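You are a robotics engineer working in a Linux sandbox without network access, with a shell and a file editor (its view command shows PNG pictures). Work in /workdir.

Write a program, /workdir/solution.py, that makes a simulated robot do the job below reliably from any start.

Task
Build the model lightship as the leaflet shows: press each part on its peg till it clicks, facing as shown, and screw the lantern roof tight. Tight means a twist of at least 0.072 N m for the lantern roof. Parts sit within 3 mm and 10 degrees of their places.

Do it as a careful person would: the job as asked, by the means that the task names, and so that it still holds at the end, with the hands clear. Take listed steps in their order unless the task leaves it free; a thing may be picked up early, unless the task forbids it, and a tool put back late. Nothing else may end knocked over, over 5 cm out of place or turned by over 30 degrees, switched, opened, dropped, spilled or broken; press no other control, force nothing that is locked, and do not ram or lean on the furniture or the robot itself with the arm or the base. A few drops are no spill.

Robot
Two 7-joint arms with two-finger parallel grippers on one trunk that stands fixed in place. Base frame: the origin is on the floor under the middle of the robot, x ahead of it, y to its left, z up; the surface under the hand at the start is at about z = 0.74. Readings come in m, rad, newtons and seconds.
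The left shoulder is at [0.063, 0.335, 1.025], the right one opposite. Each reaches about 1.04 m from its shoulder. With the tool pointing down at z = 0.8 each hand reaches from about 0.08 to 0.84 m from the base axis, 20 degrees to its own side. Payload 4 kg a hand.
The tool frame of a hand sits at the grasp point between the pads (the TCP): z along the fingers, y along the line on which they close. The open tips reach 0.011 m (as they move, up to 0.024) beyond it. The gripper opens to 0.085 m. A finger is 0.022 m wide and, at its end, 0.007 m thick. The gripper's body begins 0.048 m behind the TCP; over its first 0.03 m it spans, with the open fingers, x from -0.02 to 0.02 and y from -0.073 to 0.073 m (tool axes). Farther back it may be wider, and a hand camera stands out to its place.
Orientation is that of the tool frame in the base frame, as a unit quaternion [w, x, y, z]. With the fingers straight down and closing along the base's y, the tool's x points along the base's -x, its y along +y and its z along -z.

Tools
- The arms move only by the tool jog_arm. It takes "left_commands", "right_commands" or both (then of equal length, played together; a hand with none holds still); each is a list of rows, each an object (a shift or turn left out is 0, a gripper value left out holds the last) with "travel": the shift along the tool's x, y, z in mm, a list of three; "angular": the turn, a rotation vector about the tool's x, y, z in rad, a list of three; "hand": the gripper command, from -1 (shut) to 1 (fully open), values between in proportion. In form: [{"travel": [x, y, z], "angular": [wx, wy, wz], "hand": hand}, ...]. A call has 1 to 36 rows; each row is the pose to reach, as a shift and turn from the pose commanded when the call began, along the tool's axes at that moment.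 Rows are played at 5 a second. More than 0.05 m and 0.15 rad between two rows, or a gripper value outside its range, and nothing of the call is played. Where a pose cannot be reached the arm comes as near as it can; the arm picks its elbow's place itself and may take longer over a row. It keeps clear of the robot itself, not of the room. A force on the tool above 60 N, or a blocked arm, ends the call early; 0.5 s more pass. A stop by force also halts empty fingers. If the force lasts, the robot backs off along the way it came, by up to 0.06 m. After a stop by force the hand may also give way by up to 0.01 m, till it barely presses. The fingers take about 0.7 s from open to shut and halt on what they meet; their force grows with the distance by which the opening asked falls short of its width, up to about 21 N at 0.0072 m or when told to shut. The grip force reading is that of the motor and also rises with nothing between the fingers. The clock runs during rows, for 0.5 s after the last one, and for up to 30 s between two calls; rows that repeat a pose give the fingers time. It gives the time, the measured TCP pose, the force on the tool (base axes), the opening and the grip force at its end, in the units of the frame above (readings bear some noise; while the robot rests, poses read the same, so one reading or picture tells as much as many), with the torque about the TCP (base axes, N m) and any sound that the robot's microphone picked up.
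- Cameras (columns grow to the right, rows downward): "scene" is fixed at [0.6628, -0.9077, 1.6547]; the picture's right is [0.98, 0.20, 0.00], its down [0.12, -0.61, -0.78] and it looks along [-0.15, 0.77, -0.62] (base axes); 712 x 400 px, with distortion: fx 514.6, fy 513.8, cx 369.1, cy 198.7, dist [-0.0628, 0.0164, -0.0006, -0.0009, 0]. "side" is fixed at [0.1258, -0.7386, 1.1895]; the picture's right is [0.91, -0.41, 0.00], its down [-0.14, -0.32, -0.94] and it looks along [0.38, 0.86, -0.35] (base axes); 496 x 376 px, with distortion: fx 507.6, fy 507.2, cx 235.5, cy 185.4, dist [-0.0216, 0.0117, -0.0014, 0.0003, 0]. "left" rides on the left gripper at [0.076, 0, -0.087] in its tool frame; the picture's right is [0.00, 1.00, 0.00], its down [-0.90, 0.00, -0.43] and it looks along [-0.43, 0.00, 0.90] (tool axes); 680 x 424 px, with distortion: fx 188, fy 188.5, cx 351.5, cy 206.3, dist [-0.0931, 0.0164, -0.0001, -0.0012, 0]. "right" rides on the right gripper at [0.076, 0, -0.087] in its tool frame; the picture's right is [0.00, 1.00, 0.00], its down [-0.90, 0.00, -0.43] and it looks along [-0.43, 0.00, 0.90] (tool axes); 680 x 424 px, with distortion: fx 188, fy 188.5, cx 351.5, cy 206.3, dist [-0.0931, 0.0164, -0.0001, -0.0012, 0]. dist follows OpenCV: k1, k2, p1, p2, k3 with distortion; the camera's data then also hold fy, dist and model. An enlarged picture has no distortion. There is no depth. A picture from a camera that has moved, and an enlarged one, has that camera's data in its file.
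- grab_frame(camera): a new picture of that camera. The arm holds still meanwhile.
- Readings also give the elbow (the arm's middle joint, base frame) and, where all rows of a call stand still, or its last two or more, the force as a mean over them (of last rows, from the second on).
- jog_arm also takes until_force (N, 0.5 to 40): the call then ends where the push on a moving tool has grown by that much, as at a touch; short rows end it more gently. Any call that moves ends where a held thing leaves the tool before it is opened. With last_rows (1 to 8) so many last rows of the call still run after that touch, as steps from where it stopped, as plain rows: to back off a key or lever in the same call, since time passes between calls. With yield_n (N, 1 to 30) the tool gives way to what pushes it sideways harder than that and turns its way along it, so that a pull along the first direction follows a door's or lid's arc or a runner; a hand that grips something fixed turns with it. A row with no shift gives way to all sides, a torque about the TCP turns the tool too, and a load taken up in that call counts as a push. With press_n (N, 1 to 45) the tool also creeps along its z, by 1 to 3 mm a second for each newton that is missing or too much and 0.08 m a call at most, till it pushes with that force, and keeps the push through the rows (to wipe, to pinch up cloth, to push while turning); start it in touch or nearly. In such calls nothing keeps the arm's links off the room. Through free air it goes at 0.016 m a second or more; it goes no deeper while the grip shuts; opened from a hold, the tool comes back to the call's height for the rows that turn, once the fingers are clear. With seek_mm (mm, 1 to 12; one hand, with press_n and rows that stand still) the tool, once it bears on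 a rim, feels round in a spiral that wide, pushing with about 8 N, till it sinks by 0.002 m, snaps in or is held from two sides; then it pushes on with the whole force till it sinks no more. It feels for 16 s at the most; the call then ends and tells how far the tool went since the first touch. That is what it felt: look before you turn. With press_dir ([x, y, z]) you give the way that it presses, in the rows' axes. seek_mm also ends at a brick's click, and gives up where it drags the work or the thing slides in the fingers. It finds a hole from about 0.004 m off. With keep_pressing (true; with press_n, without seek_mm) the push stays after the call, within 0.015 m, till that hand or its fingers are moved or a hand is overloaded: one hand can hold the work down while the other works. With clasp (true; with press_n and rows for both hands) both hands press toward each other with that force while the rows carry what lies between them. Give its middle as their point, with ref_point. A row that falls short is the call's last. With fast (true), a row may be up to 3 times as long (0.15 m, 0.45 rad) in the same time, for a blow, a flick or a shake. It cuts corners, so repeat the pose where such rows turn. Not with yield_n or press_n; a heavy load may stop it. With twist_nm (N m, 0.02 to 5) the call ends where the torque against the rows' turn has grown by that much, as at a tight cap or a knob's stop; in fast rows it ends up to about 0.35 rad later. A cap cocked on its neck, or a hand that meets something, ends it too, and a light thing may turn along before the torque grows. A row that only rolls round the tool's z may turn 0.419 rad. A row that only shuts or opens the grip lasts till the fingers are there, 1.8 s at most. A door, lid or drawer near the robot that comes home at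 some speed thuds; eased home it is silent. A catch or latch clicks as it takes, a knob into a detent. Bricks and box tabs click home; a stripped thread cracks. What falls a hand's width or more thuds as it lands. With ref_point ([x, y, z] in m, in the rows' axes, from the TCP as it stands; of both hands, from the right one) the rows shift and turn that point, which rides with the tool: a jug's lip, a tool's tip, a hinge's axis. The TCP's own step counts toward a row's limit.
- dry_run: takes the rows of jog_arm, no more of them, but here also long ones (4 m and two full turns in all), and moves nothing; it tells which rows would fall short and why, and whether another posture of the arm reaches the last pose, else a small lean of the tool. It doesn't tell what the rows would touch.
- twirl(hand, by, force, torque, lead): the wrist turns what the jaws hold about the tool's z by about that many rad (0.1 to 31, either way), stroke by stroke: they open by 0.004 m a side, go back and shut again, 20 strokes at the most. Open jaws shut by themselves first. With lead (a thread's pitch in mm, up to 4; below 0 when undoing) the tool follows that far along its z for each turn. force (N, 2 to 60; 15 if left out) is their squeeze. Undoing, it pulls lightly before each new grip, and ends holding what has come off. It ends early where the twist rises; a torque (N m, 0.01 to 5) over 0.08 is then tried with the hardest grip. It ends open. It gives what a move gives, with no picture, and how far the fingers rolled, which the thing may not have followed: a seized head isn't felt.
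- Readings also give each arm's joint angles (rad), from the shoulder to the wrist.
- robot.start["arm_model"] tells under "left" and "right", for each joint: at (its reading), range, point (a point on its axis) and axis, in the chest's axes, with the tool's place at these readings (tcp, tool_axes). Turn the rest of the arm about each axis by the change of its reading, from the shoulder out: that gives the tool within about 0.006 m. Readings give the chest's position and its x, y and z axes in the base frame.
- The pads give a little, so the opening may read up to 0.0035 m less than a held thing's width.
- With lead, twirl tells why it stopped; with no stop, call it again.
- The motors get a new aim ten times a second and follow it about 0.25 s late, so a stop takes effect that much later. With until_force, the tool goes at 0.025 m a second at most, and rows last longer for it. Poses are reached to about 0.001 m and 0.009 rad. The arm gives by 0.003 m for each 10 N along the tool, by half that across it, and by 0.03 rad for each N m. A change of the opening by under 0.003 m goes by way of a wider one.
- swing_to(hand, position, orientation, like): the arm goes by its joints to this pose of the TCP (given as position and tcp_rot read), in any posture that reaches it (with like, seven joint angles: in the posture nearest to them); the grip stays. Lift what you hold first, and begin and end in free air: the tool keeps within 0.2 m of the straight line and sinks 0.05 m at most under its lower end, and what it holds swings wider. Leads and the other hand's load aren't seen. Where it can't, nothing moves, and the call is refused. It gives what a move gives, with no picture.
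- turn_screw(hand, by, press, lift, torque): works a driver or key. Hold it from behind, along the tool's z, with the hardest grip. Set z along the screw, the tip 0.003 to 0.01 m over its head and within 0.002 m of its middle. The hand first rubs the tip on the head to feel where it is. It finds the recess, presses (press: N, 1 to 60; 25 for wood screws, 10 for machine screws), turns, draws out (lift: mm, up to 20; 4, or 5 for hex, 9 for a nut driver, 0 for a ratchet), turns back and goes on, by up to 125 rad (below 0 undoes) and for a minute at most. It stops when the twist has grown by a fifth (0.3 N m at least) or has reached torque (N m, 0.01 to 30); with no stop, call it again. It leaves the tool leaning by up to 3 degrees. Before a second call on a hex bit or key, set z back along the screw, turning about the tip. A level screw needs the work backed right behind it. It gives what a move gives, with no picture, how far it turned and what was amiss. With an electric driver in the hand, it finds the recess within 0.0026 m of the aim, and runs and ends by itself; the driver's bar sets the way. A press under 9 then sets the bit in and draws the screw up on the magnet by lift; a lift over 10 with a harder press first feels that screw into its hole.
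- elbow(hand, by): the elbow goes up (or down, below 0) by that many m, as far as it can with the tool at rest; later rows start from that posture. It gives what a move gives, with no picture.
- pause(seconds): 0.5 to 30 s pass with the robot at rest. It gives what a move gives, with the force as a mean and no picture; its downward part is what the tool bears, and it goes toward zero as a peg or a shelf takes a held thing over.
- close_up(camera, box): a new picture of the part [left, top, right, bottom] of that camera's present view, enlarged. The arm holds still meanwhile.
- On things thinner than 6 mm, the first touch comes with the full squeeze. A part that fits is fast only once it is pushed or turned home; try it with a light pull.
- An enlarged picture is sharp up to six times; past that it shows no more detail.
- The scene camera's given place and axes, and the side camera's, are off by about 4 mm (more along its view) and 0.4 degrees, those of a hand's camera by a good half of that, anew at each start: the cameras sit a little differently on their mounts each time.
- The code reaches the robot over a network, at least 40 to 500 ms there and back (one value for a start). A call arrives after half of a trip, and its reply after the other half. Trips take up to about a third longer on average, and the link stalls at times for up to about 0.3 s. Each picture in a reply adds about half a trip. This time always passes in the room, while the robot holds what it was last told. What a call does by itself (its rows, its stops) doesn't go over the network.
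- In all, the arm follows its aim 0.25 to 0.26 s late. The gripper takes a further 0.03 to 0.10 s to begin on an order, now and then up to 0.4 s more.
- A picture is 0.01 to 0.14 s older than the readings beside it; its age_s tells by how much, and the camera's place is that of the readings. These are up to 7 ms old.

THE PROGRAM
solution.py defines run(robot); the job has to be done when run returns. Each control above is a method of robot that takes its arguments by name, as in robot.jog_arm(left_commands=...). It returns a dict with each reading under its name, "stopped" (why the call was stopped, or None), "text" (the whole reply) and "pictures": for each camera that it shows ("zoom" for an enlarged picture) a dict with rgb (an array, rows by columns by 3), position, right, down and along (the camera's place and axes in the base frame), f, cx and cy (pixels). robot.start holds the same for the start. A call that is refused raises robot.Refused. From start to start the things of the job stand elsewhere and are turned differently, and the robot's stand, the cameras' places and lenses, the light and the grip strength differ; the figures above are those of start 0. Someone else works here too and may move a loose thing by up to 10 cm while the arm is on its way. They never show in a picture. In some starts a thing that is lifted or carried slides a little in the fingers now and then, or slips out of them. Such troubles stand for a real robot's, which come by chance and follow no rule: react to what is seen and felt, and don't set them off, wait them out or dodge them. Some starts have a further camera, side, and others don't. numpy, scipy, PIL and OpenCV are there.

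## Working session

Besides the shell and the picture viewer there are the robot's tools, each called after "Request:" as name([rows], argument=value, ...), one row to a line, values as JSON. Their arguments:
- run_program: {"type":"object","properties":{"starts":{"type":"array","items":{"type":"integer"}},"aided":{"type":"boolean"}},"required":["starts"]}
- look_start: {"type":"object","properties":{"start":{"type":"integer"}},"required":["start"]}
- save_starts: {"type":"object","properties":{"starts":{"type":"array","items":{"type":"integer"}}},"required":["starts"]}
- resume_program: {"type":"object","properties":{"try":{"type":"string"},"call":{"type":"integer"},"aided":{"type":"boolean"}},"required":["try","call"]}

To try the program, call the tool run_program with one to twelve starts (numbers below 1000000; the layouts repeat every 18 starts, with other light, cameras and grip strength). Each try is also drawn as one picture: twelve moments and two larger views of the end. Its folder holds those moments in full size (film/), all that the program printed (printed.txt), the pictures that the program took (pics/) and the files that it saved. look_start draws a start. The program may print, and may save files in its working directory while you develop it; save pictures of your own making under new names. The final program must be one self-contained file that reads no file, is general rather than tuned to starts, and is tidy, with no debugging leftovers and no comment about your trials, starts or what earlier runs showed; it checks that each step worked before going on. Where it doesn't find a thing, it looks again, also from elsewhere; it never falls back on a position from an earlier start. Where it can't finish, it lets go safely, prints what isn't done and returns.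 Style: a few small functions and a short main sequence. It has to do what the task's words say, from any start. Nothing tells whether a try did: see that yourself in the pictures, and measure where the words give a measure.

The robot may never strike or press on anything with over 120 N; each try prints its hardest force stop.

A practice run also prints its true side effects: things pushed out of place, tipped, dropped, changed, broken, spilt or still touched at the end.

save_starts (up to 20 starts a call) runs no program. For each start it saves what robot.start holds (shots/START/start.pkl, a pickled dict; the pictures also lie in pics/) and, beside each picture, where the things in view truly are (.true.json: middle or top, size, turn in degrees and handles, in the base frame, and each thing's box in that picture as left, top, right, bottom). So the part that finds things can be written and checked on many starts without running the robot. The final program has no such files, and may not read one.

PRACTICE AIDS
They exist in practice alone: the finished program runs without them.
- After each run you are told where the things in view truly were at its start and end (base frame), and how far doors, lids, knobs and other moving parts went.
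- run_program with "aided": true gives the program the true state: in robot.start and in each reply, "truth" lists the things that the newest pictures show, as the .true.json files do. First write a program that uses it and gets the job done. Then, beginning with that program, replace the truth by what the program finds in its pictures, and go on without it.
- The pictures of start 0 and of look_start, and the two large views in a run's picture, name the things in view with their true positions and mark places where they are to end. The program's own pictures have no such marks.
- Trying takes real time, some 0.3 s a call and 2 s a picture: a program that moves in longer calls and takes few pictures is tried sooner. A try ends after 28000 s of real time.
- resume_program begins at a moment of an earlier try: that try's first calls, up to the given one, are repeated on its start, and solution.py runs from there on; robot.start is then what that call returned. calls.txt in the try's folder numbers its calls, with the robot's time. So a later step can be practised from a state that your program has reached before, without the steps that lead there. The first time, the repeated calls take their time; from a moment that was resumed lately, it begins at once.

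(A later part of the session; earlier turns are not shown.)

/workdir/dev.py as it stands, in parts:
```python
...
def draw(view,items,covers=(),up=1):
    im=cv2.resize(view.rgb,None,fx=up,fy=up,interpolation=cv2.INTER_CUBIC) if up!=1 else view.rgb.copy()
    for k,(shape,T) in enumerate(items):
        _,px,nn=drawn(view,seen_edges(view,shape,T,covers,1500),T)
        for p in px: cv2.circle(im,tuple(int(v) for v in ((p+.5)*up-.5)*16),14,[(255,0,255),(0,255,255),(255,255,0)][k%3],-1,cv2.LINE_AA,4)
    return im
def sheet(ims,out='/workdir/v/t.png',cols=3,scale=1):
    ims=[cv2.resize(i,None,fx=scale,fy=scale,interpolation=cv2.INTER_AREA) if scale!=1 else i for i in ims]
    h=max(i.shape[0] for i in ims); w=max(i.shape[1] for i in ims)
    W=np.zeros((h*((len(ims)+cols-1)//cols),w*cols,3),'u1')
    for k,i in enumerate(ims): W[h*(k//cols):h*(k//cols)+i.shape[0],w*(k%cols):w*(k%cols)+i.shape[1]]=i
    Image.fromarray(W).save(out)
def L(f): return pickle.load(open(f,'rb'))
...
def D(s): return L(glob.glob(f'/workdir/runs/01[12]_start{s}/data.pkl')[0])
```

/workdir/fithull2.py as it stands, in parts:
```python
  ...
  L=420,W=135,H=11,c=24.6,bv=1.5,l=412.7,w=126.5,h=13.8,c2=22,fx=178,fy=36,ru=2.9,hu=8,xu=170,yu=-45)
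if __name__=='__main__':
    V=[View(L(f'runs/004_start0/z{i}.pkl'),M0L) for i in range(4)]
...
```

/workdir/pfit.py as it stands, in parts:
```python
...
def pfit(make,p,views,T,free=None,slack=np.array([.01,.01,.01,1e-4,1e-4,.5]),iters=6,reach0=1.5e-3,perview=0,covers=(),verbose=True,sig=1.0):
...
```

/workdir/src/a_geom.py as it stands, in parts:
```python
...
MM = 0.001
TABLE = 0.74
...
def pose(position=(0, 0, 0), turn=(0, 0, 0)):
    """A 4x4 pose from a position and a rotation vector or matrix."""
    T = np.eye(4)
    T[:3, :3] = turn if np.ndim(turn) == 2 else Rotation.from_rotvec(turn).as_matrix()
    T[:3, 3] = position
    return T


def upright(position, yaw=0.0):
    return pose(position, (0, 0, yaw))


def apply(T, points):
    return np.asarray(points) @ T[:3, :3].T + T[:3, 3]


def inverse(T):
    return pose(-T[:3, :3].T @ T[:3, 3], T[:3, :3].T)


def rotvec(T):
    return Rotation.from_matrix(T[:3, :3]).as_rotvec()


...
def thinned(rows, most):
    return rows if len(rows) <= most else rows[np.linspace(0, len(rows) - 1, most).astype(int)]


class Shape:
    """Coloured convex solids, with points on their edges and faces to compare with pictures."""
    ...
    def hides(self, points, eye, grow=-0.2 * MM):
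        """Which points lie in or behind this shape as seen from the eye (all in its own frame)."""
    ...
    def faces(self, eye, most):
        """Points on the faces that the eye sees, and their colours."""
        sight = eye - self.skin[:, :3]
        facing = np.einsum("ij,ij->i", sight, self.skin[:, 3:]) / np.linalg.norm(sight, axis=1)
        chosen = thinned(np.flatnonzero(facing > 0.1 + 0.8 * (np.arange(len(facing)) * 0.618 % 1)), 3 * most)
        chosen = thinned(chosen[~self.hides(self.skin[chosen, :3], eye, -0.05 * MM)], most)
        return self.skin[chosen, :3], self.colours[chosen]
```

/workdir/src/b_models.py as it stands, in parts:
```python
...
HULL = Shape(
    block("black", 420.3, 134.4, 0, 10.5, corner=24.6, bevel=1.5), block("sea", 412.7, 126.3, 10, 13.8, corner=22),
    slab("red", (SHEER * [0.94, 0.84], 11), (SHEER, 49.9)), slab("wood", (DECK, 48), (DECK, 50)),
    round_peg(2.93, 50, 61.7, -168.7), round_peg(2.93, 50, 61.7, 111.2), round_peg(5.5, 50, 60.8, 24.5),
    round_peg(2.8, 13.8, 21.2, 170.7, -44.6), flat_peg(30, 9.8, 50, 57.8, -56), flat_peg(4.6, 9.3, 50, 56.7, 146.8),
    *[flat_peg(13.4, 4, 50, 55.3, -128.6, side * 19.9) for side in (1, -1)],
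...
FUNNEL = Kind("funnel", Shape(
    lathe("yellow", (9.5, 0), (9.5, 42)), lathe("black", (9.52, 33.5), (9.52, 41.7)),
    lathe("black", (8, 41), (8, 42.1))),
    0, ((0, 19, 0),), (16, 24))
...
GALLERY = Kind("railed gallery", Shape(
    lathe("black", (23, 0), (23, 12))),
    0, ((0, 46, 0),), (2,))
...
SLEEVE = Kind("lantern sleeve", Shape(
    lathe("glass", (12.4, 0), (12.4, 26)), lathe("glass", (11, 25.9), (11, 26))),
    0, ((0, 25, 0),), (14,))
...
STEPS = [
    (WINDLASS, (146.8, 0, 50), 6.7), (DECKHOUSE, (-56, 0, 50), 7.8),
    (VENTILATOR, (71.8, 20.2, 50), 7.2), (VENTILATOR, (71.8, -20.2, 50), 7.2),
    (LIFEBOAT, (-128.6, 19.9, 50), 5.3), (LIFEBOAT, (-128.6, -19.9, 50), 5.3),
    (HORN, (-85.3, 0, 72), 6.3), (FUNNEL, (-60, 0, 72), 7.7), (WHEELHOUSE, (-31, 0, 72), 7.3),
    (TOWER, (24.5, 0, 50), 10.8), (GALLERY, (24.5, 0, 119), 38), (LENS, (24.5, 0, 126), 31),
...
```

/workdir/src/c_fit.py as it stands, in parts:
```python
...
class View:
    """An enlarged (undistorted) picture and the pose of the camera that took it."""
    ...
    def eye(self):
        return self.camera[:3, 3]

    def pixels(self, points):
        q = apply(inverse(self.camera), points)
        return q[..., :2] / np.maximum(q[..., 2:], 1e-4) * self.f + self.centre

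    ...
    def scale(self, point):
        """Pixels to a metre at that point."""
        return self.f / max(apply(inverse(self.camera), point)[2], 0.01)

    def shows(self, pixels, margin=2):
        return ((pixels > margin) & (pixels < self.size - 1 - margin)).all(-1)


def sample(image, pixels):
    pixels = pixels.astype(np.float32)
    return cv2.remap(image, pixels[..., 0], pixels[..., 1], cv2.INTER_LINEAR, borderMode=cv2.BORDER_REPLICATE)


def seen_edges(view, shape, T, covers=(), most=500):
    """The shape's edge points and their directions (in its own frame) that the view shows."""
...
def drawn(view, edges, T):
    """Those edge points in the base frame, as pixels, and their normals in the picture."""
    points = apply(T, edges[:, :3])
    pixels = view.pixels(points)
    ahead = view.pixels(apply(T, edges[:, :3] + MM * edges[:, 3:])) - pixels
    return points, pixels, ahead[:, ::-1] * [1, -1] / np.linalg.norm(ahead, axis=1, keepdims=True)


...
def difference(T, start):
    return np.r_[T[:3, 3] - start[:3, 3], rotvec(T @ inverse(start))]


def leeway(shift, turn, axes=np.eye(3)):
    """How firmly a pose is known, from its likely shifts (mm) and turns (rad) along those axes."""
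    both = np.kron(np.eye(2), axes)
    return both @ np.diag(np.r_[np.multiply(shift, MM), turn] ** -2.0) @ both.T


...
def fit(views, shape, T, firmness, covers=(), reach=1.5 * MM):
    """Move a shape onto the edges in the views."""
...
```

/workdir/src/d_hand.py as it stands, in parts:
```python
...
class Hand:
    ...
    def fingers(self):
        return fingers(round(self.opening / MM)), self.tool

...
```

View /workdir/v/t.png

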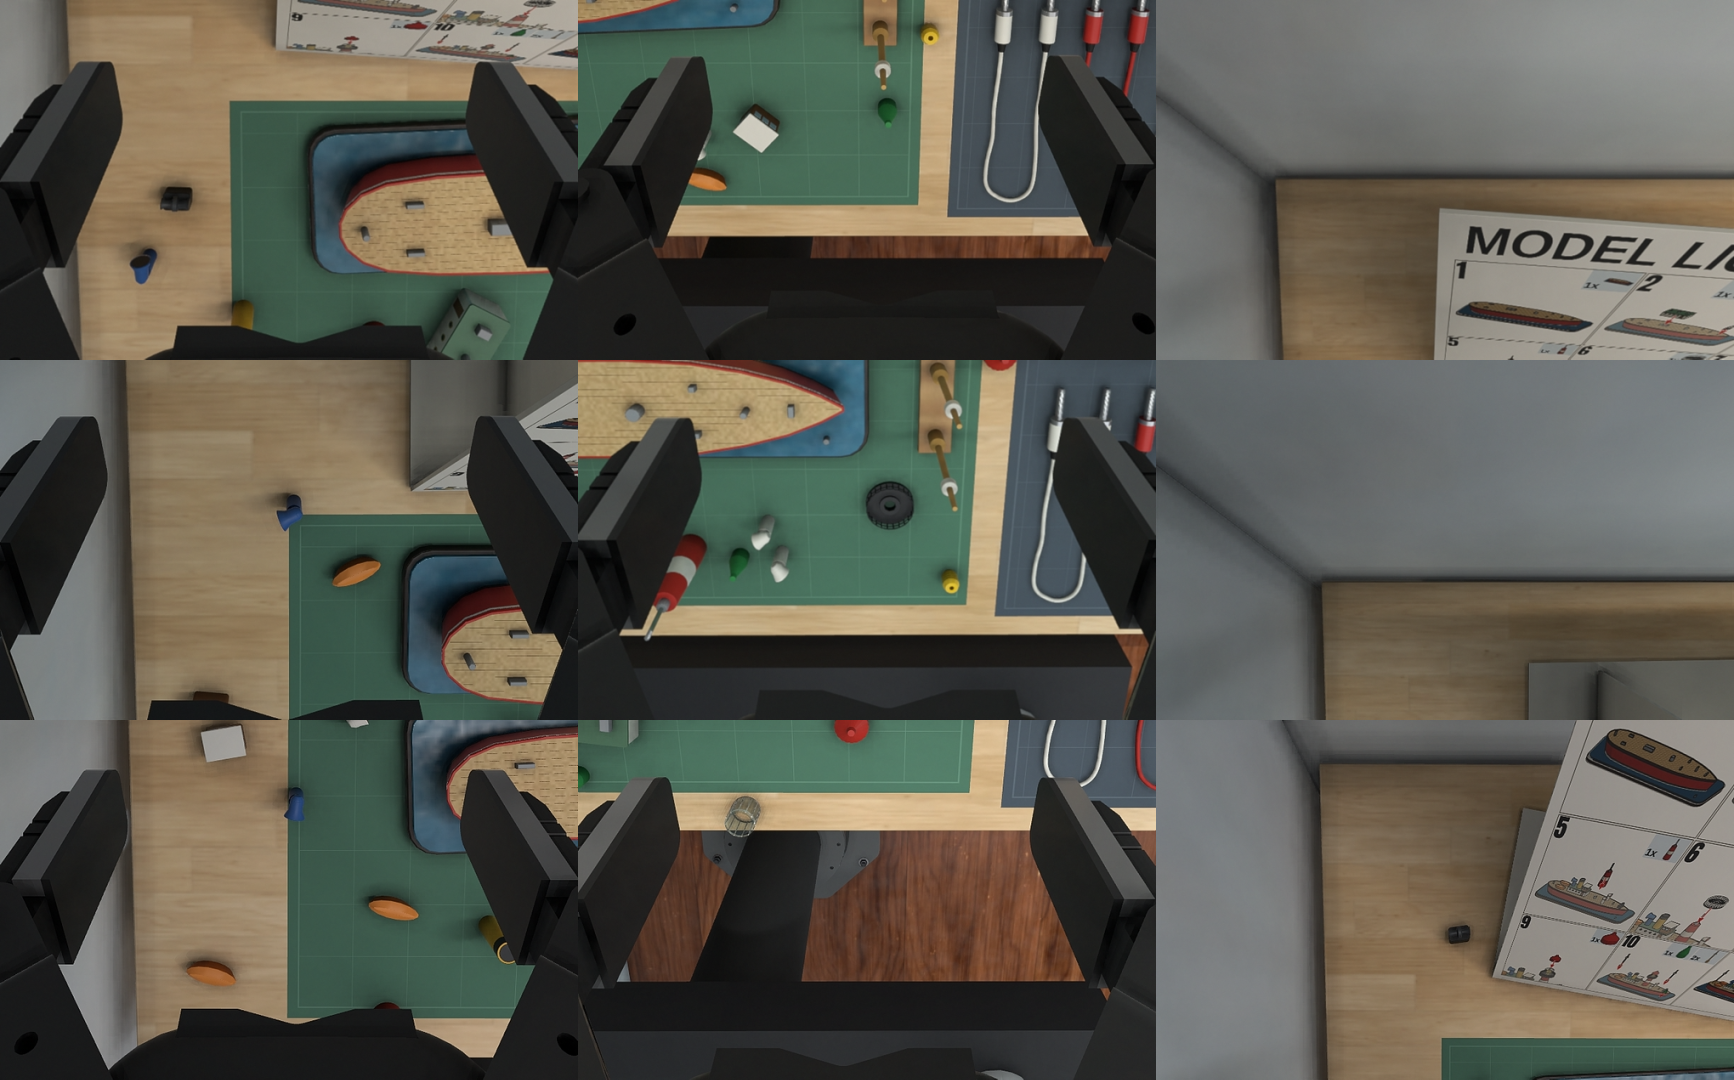

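```bash
cd /workdir && cat pfit.py; cat > tmp/l.py <<'E'
exec(open('dev.py').read())
d=D(0)['log']; f=[e for e in d if e['tag']=='fingers']
e=f[1]; v=View(e['pic']); print((inverse(e['tool'])@v.given))
im=draw(v,[(fingers(85),e['tool'])],up=3)
g=(255*(im/255.)**0.55).astype('u1')
sheet([g[150:1200,:520],g[150:1200,1520:]],cols=2)
for s in range(18):
    st=L(f'shots/{s}/start.pkl'); o=[]
    for side in ('left','right'):
        C=[inverse(e['tool'])@View(e['pic']).given for e in D(s)['log'] if e['side']==side]
        o+=[np.std([c[:3,3]*1e3 for c in C],0).max().round(2),np.mean([c[:3,3]*1e3 for c in C],0).round(1),np.mean([rotvec(c) for c in C],0).round(4)]
    if s<4: print(*o)
E
python tmp/l.py
```

```text
from dev import *
from scipy.spatial import cKDTree
def pfit(make,p,views,T,free=None,slack=np.array([.01,.01,.01,1e-4,1e-4,.5]),iters=6,reach0=1.5e-3,perview=0,covers=(),verbose=True,sig=1.0):
    p=dict(p); free=[k for k in p if k[0]!='_'] if free is None else free; p0=dict(p)
    Ts=[T]*len(views)
    for it,reach in enumerate(np.geomspace(reach0,0.3e-3,iters)):
        sh=make(**p)
        if not perview:
            T=fit(views,sh,T,np.diag(slack**-2.),covers,reach); Ts=[T]*len(views)
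        else: Ts=[fit([v],sh,t,np.diag(slack**-2.),covers,reach) for v,t in zip(views,Ts)]
        M=[]
        for v,t in zip(views,Ts):
            pts,px,nn=drawn(v,seen_edges(v,sh,t,covers,1500),t)
            if len(pts)==0: M.append(None); continue
            sc=v.scale(np.median(pts,0)); r=max(reach*sc,2)
            off,cl=edge_offsets(v,px,nn,r); w=cl/(1+(off/(0.45*r))**2)**2
            q=apply(inverse(v.camera),pts)
            pushes=(np.c_[nn,-np.einsum('ij,ij->i',nn,q[:,:2]/q[:,2:])]*v.f/q[:,2:]/sc)@v.camera[:3,:3].T
            M.append((px,nn,off/sc*1e3,w,sc,np.c_[pushes,np.cross(pts-t[:3,3],pushes)]))
        cols=[]
        for k in free:
            s2=make(**{**p,k:p[k]+0.1}); col=[]
            for v,t,m in zip(views,Ts,M):
                if m is None: continue
                _,px2,n2=drawn(v,seen_edges(v,s2,t,(),9000),t)
                d,i=cKDTree(px2).query(m[0],k=4)
                dots=np.einsum('ikj,ij->ik',n2[i],m[1]); dist=np.einsum('ikj,ikj->ik',px2[i]-m[0][:,None],n2[i])*np.sign(dots)/m[4]*1e3/0.1
                cost=np.abs(dist)*0.3+d/m[4]*1e3+(np.abs(dots)<0.97)*100; b=cost.argmin(1); x=dist[np.arange(len(b)),b]
                col.append(np.where(np.abs(x)<2,x,0))
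            cols.append(np.concatenate(col))
        M=[m for m in M if m is not None]
        Jp=np.vstack([m[5] for m in M])*np.minimum(slack,0.01)*1e3
        if perview:
            from scipy.linalg import block_diag
            Jp=block_diag(*[m[5]*np.minimum(slack,0.01)*1e3 for m in M])
        J=np.c_[np.array(cols).T,Jp]; w=np.concatenate([m[3] for m in M]); r=np.concatenate([m[2] for m in M])
        H=J.T*w@J/0.16+np.diag([1/sig**2]*len(free)+[1]*Jp.shape[1]); g=J.T@(w*r)/0.16
        g[:len(free)]-=np.array([p[k]-p0[k] for k in free])/sig**2*0.3
        d=np.linalg.solve(H,g)
        for k,x in zip(free,d): p[k]+=float(np.clip(x,-1.5,1.5))
    sh=make(**p)
    Ts=[fit([v],sh,t,np.diag(slack**-2.),covers,0.4e-3) for v,t in zip(views,Ts)] if perview else [fit(views,sh,T,np.diag(slack**-2.),covers,0.5e-3)]*len(views)
    if verbose: print({k:round(v,2) for k,v in p.items()},'\n   pose',Ts[0][:3,3]*1000,np.degrees(yaw_of(Ts[0])).round(2),'support',[round(float(support(v,sh,t,covers)),2) for v,t in zip(views,Ts)])
    return p,sh,Ts
[[ 0.001 -0.904 -0.427  0.076]
 [ 1.     0.001 -0.    -0.001]
 [ 0.001 -0.427  0.904 -0.087]
 [ 0.     0.     0.     1.   ]]
0.34 [ 75.7  -0.5 -86.8] [-0.347 -0.348  1.541] 0.47 [ 75.4  -0.9 -87.1] [-0.347 -0.348  1.541]
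0.34 [ 76.1   0.3 -86.8] [-0.348 -0.349  1.542] 0.53 [ 76.5   0.3 -86.8] [-0.347 -0.349  1.542]
0.46 [ 76.   -0.3 -87. ] [-0.349 -0.348  1.543] 0.45 [ 75.8  -0.5 -87.3] [-0.348 -0.349  1.544]
0.32 [ 75.7   0.4 -86.9] [-0.347 -0.349  1.542] 0.31 [ 75.9   0.8 -87. ] [-0.348 -0.348  1.542]
```

View /workdir/v/t.png

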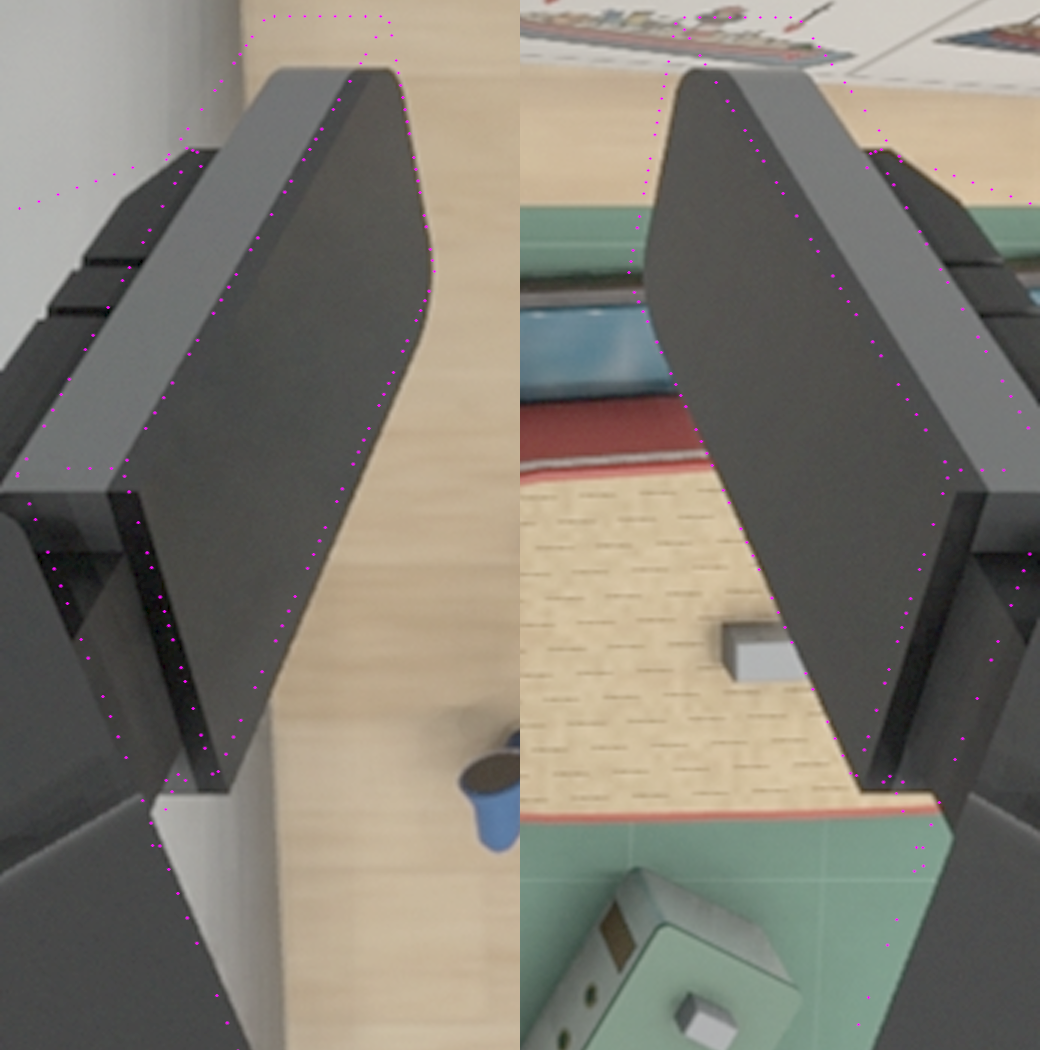

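```bash
cd /workdir && cat > tmp/l.py <<'E'
exec(open('dev.py').read())
from scipy.optimize import least_squares
N=pose([0.0758,0,-0.0868],[-0.3488,-0.3488,1.5427])
for s in range(8):
    log=D(s)['log']
    for side in ('left','right'):
        E=[(e['tool'],View(e['pic']).given) for e in log if e['side']==side and e['tag']!='fingers']
        def res(p): 
            B=pose(p[:3],p[3:6]); return np.concatenate([difference(B@c@inverse(N),t)*[1e3,1e3,1e3,2e2,2e2,2e2] for t,c in E])
        r=least_squares(res,np.zeros(6)); R=r.fun.reshape(-1,6)
        print(s,side,(r.x*1e3).round(2),'rms',R.std(0).round(2),'raw',res(np.zeros(6)).reshape(-1,6).mean(0).round(2)[:3])
        if s==0 and side=='left': print(res(np.zeros(6)).reshape(-1,6).round(2)); print(np.array([t[:3,3] for t,c in E]).T)
E
python tmp/l.py
```

```text
0 left [-1.05 -0.14  0.59 -0.22  0.76 -1.04] rms [0.26 0.2  0.17 0.17 0.27 0.15] raw [ 0.08  0.46 -0.16]
[[ 0.04  0.69 -0.13  0.26 -0.09  0.14]
 [ 0.01  0.25 -0.14  0.15 -0.17  0.38]
 [ 0.02  0.39 -0.24  0.4  -0.19  0.7 ]
 [-0.01  0.61 -0.04  0.1  -0.52  0.2 ]
 [ 0.21  0.61 -0.05 -0.17 -0.16  0.56]
 [-0.25  0.42 -0.06  0.17 -0.24  0.43]
 [ 0.55  0.51 -0.53  0.14  0.49  0.3 ]
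 [ 0.04  0.33 -0.17 -0.25 -0.21  0.28]
 [ 0.16  0.35  0.06 -0.02 -0.36  0.2 ]
 [-0.18  0.21 -0.14  0.12 -0.58  0.35]
 [-0.15  0.7  -0.36 -0.08 -0.33  0.42]
 [ 0.47  0.52 -0.06  0.12 -0.48  0.23]]
[[0.277 0.444 0.597 0.742 0.739 0.6   0.441 0.279 0.507 0.522 0.532 0.502]
 [0.341 0.341 0.339 0.337 0.102 0.101 0.098 0.102 0.047 0.091 0.267 0.225]
 [1.06  1.06  1.061 1.058 1.061 1.058 1.06  1.061 0.889 0.892 0.889 0.891]]
0 right [-0.99 -0.5   0.53 -0.32  1.41 -1.4 ] rms [0.25 0.13 0.18 0.15 0.11 0.14] raw [-0.31  0.91  0.18]
1 left [-0.73 -0.13  0.2  -0.63  0.23 -0.52] rms [0.22 0.26 0.33 0.11 0.22 0.1 ] raw [ 0.41 -0.25  0.02]
1 right [-1.73 -0.36  0.35 -1.12  0.85 -0.95] rms [0.26 0.22 0.25 0.14 0.21 0.14] raw [ 1.   -0.26 -0.05]
2 left [-0.28  0.14 -0.16  0.5   0.1   0.23] rms [0.27 0.19 0.37 0.15 0.22 0.17] raw [0.21 0.25 0.12]
2 right [-0.36 -0.65 -0.17  0.22  0.35  0.58] rms [0.22 0.23 0.33 0.15 0.16 0.2 ] raw [-0.04  0.59  0.36]
3 left [-0.36 -0.02  0.32 -0.74  0.25 -0.61] rms [0.2  0.17 0.18 0.12 0.22 0.16] raw [ 0.01 -0.38 -0.05]
3 right [-0.97  0.83  0.3  -0.25  0.71 -0.4 ] rms [0.17 0.24 0.16 0.18 0.07 0.11] raw [ 0.32 -0.86  0.06]
4 left [ 0.63 -0.13 -0.36  0.23 -0.63  0.02] rms [0.13 0.18 0.21 0.15 0.21 0.13] raw [ 0.    0.36 -0.01]
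4 right [ 0.87 -0.41 -0.4   0.75 -0.57  0.1 ] rms [0.21 0.19 0.17 0.19 0.15 0.14] raw [-0.32  1.08  0.18]
5 left [-0.47 -0.3   0.21 -0.38  0.32  0.42] rms [0.19 0.2  0.24 0.17 0.26 0.13] raw [ 0.22 -0.3   0.03]
5 right [-1.29 -0.56  0.11 -0.76  0.72  0.22] rms [0.15 0.19 0.16 0.15 0.15 0.14] raw [ 0.57 -0.3   0.21]
6 left [-0.52  0.54  0.38  0.26  0.4   0.06] rms [0.28 0.21 0.25 0.13 0.25 0.17] raw [ 0.12 -0.31 -0.2 ]
6 right [-1.32  1.16  0.33  0.66  0.73  0.46] rms [0.24 0.26 0.28 0.23 0.37 0.09] raw [ 0.54 -0.77  0.18]
7 left [ 0.01 -1.24 -0.01 -0.63 -0.25  0.06] rms [0.28 0.15 0.24 0.11 0.25 0.17] raw [ 0.25  0.58 -0.01]
7 right [-0.44 -2.81 -0.2  -1.48  0.31  0.28] rms [0.19 0.12 0.31 0.17 0.18 0.26] raw [0.11 1.22 0.23]
```

```bash
cd /workdir && cat > tmp/pads.py <<'E'
exec(open('dev.py').read())
from pfit import pfit
N=pose([0.0758,0,-0.0868],[-0.3488,-0.3488,1.5427])
def pads(w=42.6,tip=10.9,r=4.,half=11.,thick=7.5,rub=1.3,L=37.5,x0=0.):
    a=np.linspace(0,np.pi/2,7)
    out=[(x0+s*(half-r+r*np.cos(t)),tip-r+r*np.sin(t)) for s in (1,-1) for t in a]+[(x0+half,tip-L),(x0-half,tip-L)]
    return Shape(*[('black',np.array([(x,s*y,z) for x,z in out for y in ys])) for s in (1,-1) for ys in ((w,w+rub),(w,w+thick))])
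def edges_map(view,grain):
    k=min(1,1/grain)
    tone=cv2.GaussianBlur(cv2.resize(view.tone,None,fx=k,fy=k,interpolation=cv2.INTER_AREA),(0,0),0.6)
    gx,gy=cv2.Sobel(tone,-1,1,0,scale=1/8),cv2.Sobel(tone,-1,0,1,scale=1/8)
    xx,yy,xy=(gx*gx).sum(2),(gy*gy).sum(2),(gx*gy).sum(2)
    return cv2.GaussianBlur(np.dstack([xx-yy,2*xy])/(xx+yy+0.015**2)[...,None],(0,0),0.8),k
def rate(view,shape,T,shifts,step):
    F,k=edges_map(view,0.7*step*view.scale(T[:3,3]))
    pts,px,n=drawn(view,seen_edges(view,shape,T,(),200),T)
    s=sample(F,(view.pixels(pts[:,None]+shifts)+.5)*k-.5)
    return np.einsum('ijk,ik->j',s,np.c_[n[:,0]**2-n[:,1]**2,2*n[:,0]*n[:,1]])/len(n)
if __name__=='__main__':
    g=np.arange(-9,9.1,1)*MM; shifts=np.stack(np.meshgrid(g,g,g),-1).reshape(-1,3)
    sh=pads(); V=[]
    for s in range(18):
        for side in ('left','right'):
            vs=[View(e['pic']) for e in D(s)['log'] if e['side']==side and e['tag']=='fingers']
            for v in vs: v.camera=N.copy()
            sc=sum(rate(v,sh,np.eye(4),shifts,MM) for v in vs)/2
            T=pose(shifts[sc.argmax()]); T=fit(vs,sh,T,leeway((3,3,3),(.001,)*3))
            V.append((s,side,vs,T))
    Ts=np.array([t[:3,3] for *_,t in V])*1e3; print(Ts.mean(0),Ts.std(0))
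    views=[]
    for s,side,vs,T in V[::2]:
        v=vs[1]; v.camera=inverse(T)@N; views.append(v)
    p=dict(w=42.6,tip=10.9,r=4.,half=11.,thick=7.5,rub=1.3,L=37.5)
    p,sh,Tv=pfit(pads,p,views,np.eye(4),free=['r','half','thick','rub','L'],slack=np.array([.003]*3+[.004]*3),perview=1,reach0=1e-3)
    print(np.mean([rotvec(t) for t in Tv],0),np.std([rotvec(t) for t in Tv],0))
    im=draw(views[0],[(sh,Tv[0])],up=3); g=(255*(im/255.)**0.55).astype('u1')
    sheet([g[150:1000,:520],g[150:1000,1520:]],cols=2)
    pickle.dump([(s,side,T) for s,side,vs,T in V],open('tmp/pad0.pkl','wb'))
E
cp tmp/pads.py pads.py; time python pads.py
```

```text
[-0.026 -0.175  0.496] [1.715 1.743 2.748]
{'w': 42.6, 'tip': 10.9, 'r': 4.92, 'half': 10.89, 'thick': 6.64, 'rub': 1.51, 'L': 37.3} 
   pose [-0.107  0.043 -0.081] 0.13 support [0.75, 0.77, 0.79, 0.75, 0.73, 0.75, 0.74, 0.66, 0.79, 0.77, 0.73, 0.8, 0.71, 0.76, 0.72, 0.69, 0.74, 0.76]
[ 0.001 -0.001  0.001] [0.002 0.002 0.002]
real	0m25.639s
user	0m24.468s
sys	0m2.700s
```

View /workdir/v/t.png

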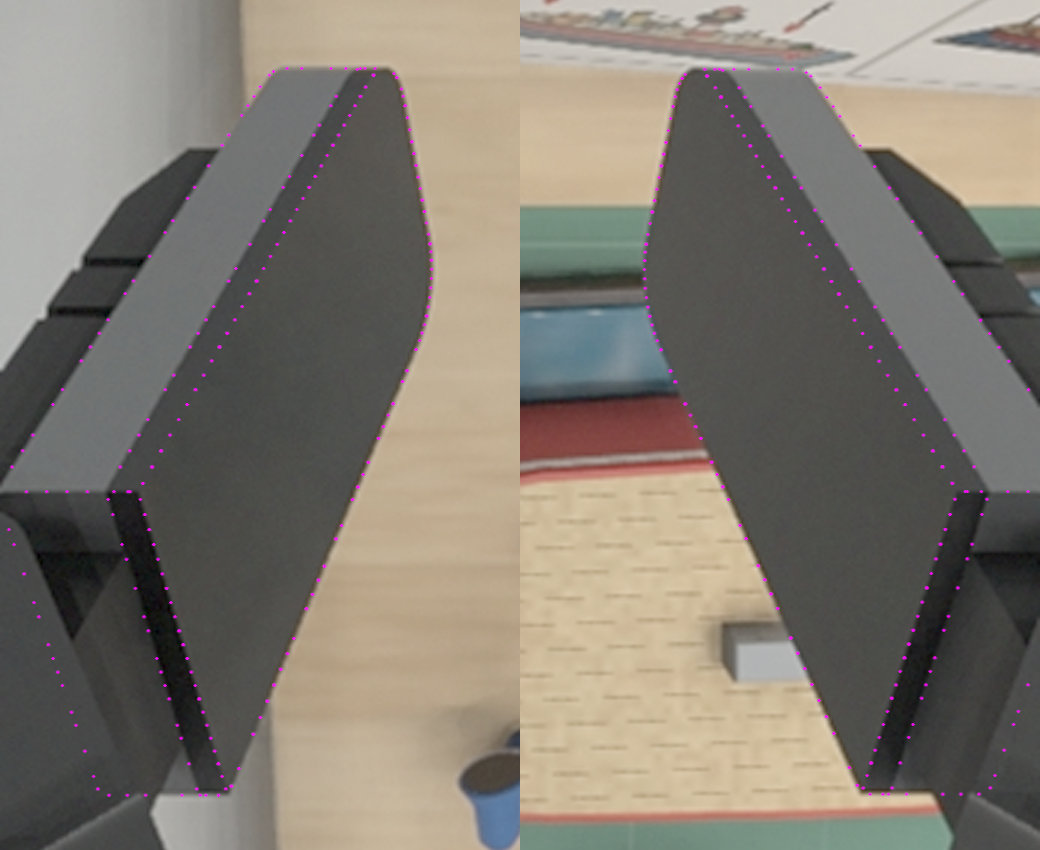

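```bash
cd /workdir && cat > colours.py <<'E'
exec(open('dev.py').read())
from pads import pads,rate,N
sh=pads(r=4.92,half=10.9,thick=6.64,rub=1.5,L=37.3)
kinds={k.name:k for k,_,_ in STEPS}; kinds['ship funnel']=FUNNEL
def mounts():
    out={}
    for s,side,T in L('tmp/pad0.pkl'):
        vs=[View(e['pic']) for e in D(s)['log'] if e['side']==side and e['tag']=='fingers']
        for v in vs: v.camera=N.copy()
        T=fit(vs,sh,T,leeway((3,3,3),(.003,)*3),reach=MM); out[s,side]=inverse(N)@inverse(T)@N
    return out
M=mounts(); pickle.dump(M,open('tmp/mounts.pkl','wb'))
rows=[]; poses={}
for s in range(18):
    d=D(s); vs=[(e,View(e['pic'],M[s,e['side']])) for e in d['log'] if e['tag']!='fingers']
    things=[]
    for t in d['truth']:
        shape=HULL if 'hull' in t['name'] else kinds[t['name']].shape
        T=upright([*t['centre'][:2],t['foot_top_z'][0]],np.radians(t['yaw']))
        if shape is not HULL: T=T@pose(np.r_[-shape.middle[:2],0])
        things.append((t['name'],shape,T))
    poses[s]=things
    for e,v in vs:
        rgb=cv2.GaussianBlur(v.rgb.astype('f4'),(0,0),1)
        for name,shape,T in things:
            pts,cols=shape.faces(apply(inverse(T),v.eye),600 if shape is HULL else 60); P=apply(T,pts); px=v.pixels(P); ok=v.shows(px,4)
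            for n2,s2,T2 in things:
                if T2 is not T and ok.any(): ok&=~s2.hides(apply(inverse(T2),P),apply(inverse(T2),v.eye),MM)
            if ok.sum()<10: continue
            c=sample(rgb,px[None,ok])[0]
            for k in set(cols[ok]):
                m=cols[ok]==k
                if m.sum()>=5: rows.append((s,e['side'],e['tag'],name,k,c[m]))
pickle.dump(rows,open('tmp/colrows.pkl','wb')); pickle.dump({s:[(n,T) for n,_,T in t] for s,t in poses.items()},open('tmp/poses.pkl','wb'))
E
time python colours.py; cat > tmp/l.py <<'E'
exec(open('dev.py').read())
rows=L('tmp/colrows.pkl')
def f(c): l=np.log(c+6); return np.c_[l.mean(1),l[:,0]-l[:,1],(l[:,0]+l[:,1])/2-l[:,2]]
import collections
G=collections.defaultdict(list)
for s,side,tag,name,k,c in rows: G[k,name].append((s,side,f(c)))
for key in sorted(G):
    A=np.vstack([x[2] for x in G[key]]); q=np.percentile(A,[16,50,84],axis=0)
    cams=collections.defaultdict(list)
    for s,side,x in G[key]: cams[s,side].append(x)
    med=np.array([np.median(np.vstack(x),0) for x in cams.values()])
    print('%-7s %-16s'%key,'med',q[1].round(2),'spread',((q[2]-q[0])/2).round(2),'between cams',med.std(0).round(2))
E
python tmp/l.py
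```

```text
black   lightship hull   med [ 4.02 -0.13  0.01] spread [0.26 0.14 0.12] between cams [0.08 0.04 0.03]
black   railed gallery   med [ 3.92 -0.04 -0.02] spread [0.27 0.09 0.03] between cams [0.14 0.03 0.03]
black   ship funnel      med [4.14 0.03 0.12] spread [0.28 0.09 0.31] between cams [0.21 0.03 0.09]
black   windlass         med [ 3.75 -0.04 -0.01] spread [0.35 0.09 0.05] between cams [0.25 0.05 0.04]
blue    fog horn         med [ 4.13 -0.45 -0.62] spread [0.36 0.11 0.2 ] between cams [0.28 0.08 0.12]
brown   wheelhouse       med [ 3.8  -0.    0.17] spread [0.48 0.16 0.25] between cams [0.19 0.09 0.12]
glass   lantern sleeve   med [ 4.34 -0.19  0.  ] spread [0.28 0.18 0.11] between cams [0.21 0.14 0.11]
grey    light tower      med [4.51 0.06 0.04] spread [0.24 0.15 0.1 ] between cams [0.13 0.06 0.05]
grey    lightship hull   med [ 4.73 -0.01  0.  ] spread [0.27 0.06 0.1 ] between cams [0.06 0.03 0.03]
orange  lifeboat         med [4.57 0.45 0.87] spread [0.17 0.05 0.12] between cams [0.09 0.02 0.03]
red     lantern roof     med [4.06 1.15 0.72] spread [0.22 0.21 0.12] between cams [0.1  0.05 0.04]
red     light tower      med [3.91 0.79 0.53] spread [0.45 0.33 0.2 ] between cams [0.17 0.1  0.08]
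red     lightship hull   med [4.48 0.51 0.4 ] spread [0.27 0.26 0.17] between cams [0.08 0.1  0.03]
sage    deckhouse        med [ 4.42 -0.27  0.04] spread [0.18 0.05 0.03] between cams [0.13 0.03 0.02]
sea     lightship hull   med [ 4.47 -0.33 -0.29] spread [0.27 0.16 0.13] between cams [0.06 0.05 0.04]
tan     mast             med [4.41 0.22 0.62] spread [0.37 0.05 0.11] between cams [0.31 0.03 0.06]
white   deckhouse        med [ 4.24 -0.08  0.05] spread [0.3  0.09 0.05] between cams [0.18 0.06 0.05]
white   light tower      med [4.67 0.01 0.08] spread [0.26 0.11 0.06] between cams [0.16 0.04 0.02]
white   mast             med [5.13 0.02 0.08] spread [0.18 0.05 0.06] between cams [0.09 0.03 0.04]
white   ventilator       med [ 4.86 -0.01  0.05] spread [0.5  0.07 0.06] between cams [0.19 0.03 0.03]
white   wheelhouse       med [5.21 0.   0.04] spread [0.16 0.02 0.02] between cams [0.12 0.02 0.02]
wood    lightship hull   med [4.88 0.16 0.39] spread [0.13 0.02 0.03] between cams [0.06 0.02 0.03]
yellow  beacon lens      med [4.55 0.13 1.08] spread [0.46 0.07 0.32] between cams [0.14 0.02 0.09]
yellow  ship funnel      med [4.09 0.16 0.76] spread [0.43 0.08 0.31] between cams [0.18 0.04 0.17]
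real	0m27.498s
user	0m26.523s
sys	0m1.179s
```

```bash
cd /workdir && cat > tmp/l.py <<'E'
exec(open('dev.py').read())
rows=L('tmp/colrows.pkl'); M=L('tmp/mounts.pkl'); poses=L('tmp/poses.pkl')
def f(c): l=np.log(c+10); return np.c_[l.mean(1),l[:,0]-l[:,1],(l[:,0]+l[:,1])/2-l[:,2]]
import collections
G=collections.defaultdict(list)
for s,side,tag,name,k,c in rows: G[k+(' hull' if 'hull' in name and k in('red','black') else '')].append(c)
rng=np.random.default_rng(0)
for s in range(18):
    m=[T for n,T in poses[s] if n=='mast'][0][:3,3]
    for e in D(s)['log']:
        if e['tag']=='fingers': continue
        v=View(e['pic'],M[s,e['side']]); P=np.c_[rng.uniform(-.22,.15,600)+m[0],rng.uniform(-.25,.69,600)+m[1],np.full(600,TABLE)]
        px=v.pixels(P); ok=v.shows(px)
        if ok.sum(): G['ground'].append(sample(cv2.GaussianBlur(v.rgb.astype('f4'),(0,0),1),px[None,ok])[0])
ims=[]
for k in sorted(G):
    c=thinned(np.vstack(G[k]),20000 if k=='ground' else 3000); x=f(c); im=np.full((300,460,3),255,'u1')
    for g in np.arange(-1,1.6,.5):
        cv2.line(im,(int(100+g*100),0),(int(100+g*100),300),(200,200,200) if g else (0,0,0)); cv2.line(im,(0,int(180-g*100)),(460,int(180-g*100)),(200,200,200) if g else (0,0,0))
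    for g in (3,4,5): cv2.line(im,(int(300+(g-3)*55),0),(int(300+(g-3)*55),300),(200,200,200))
    for (l,a,b),col in zip(x,c):
        cv2.circle(im,(int(100+a*100),int(180-b*100)),0,(col*.8).tolist(),-1); cv2.circle(im,(int(300+(l-3)*55),int(180-b*100)),0,(col*.8).tolist(),-1)
    cv2.putText(im,k,(3,14),0,.5,(0,0,0)); ims.append(im)
sheet(ims,cols=4)
E
python tmp/l.py
```

```text
(no output)
```

View /workdir/v/t.png

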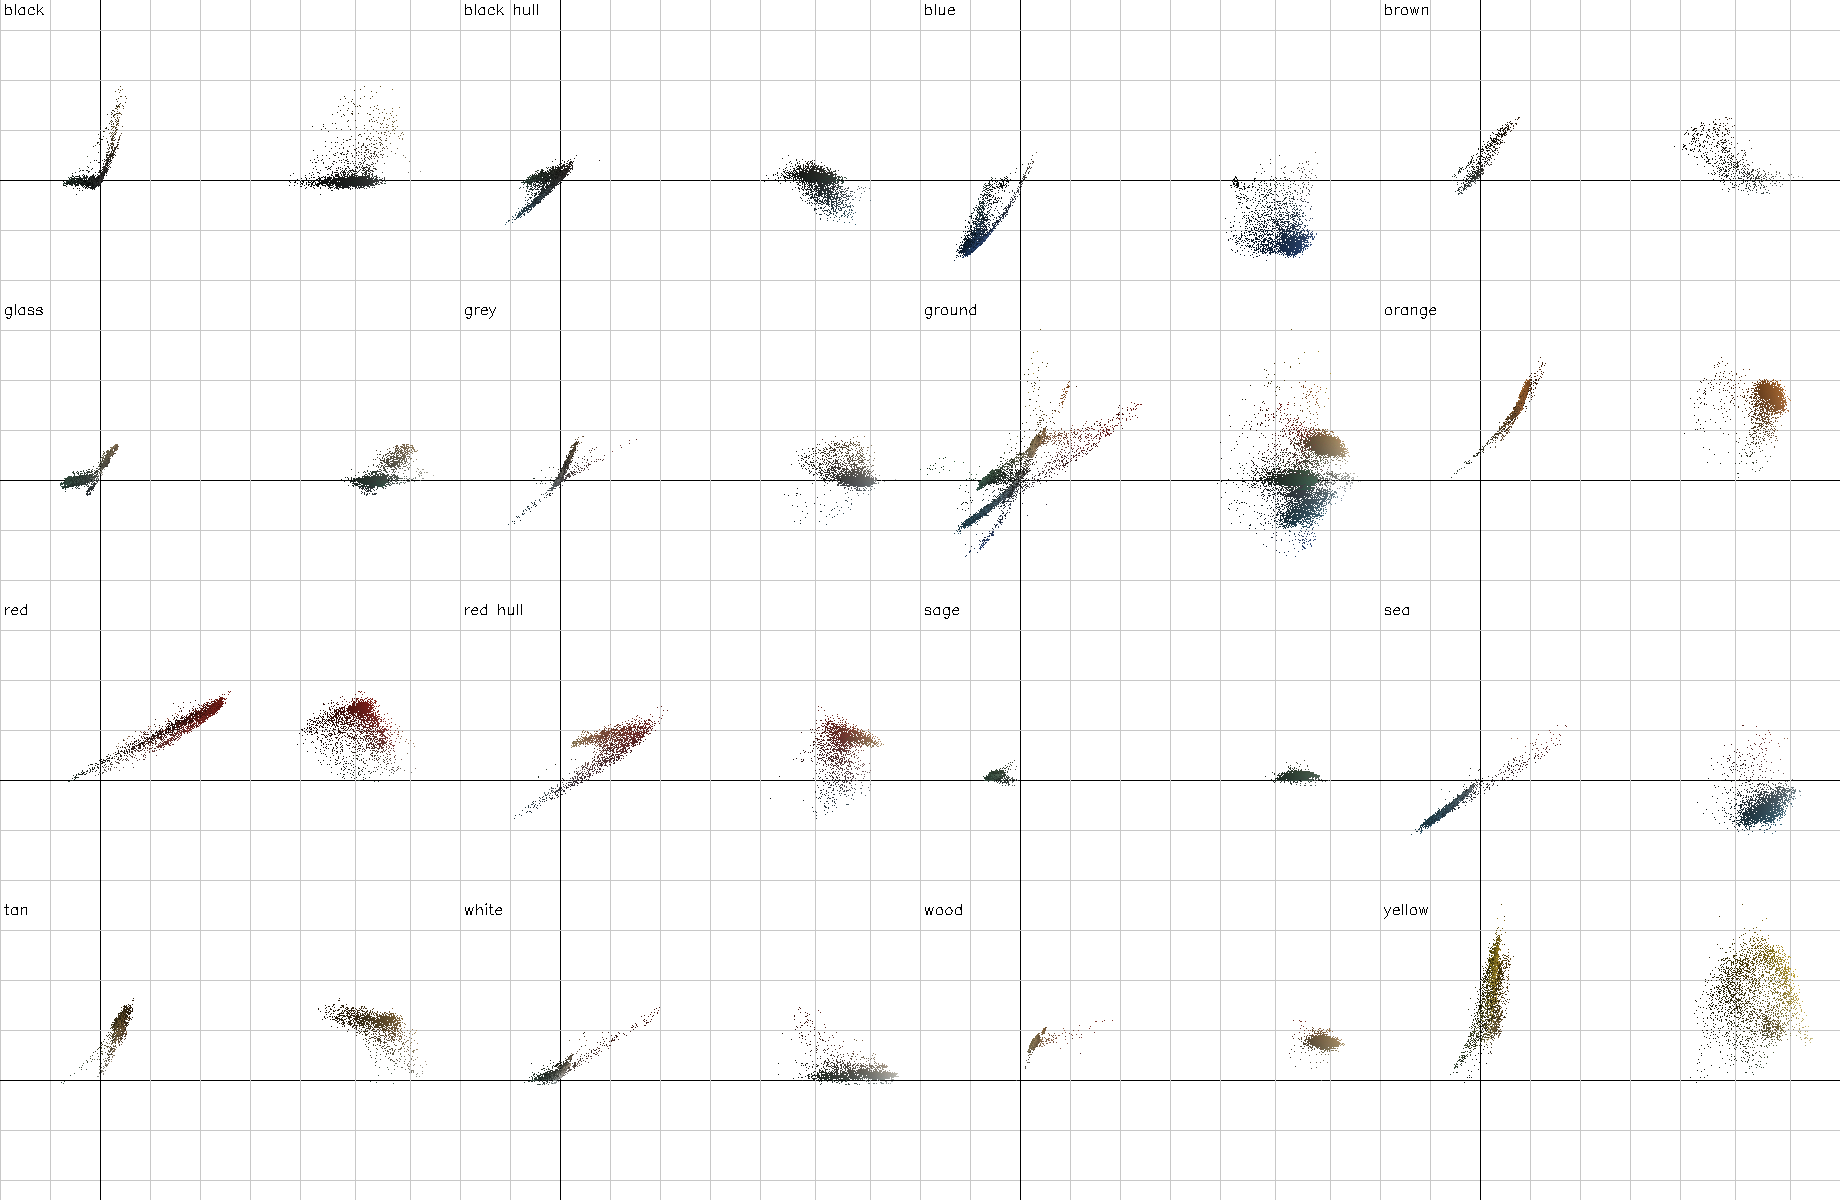

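```bash
cd /workdir && cat > tmp/l.py <<'E'
exec(open('dev.py').read())
log=L('runs/009_start0/log.pkl')
def crop(e,T,shape,z=3):
    v=View(e['pic']); c=v.pixels(apply(T,shape.middle)); h=int(shape.radius*1.05*v.scale(T[:3,3]))
    im=cv2.getRectSubPix(v.rgb,(2*h,2*h),tuple(c.astype(float))); return (255*(cv2.resize(im,(560,560),interpolation=cv2.INTER_CUBIC)/255.)**.6).astype('u1')
ims=[crop(log[i],log[i]['fit'],k.shape) for i,k in ((72,SLEEVE),(73,SLEEVE),(74,SLEEVE),(62,GALLERY),(63,GALLERY),(66,GALLERY))]
sheet(ims)
E
python tmp/l.py
```

```text
(no output)
```

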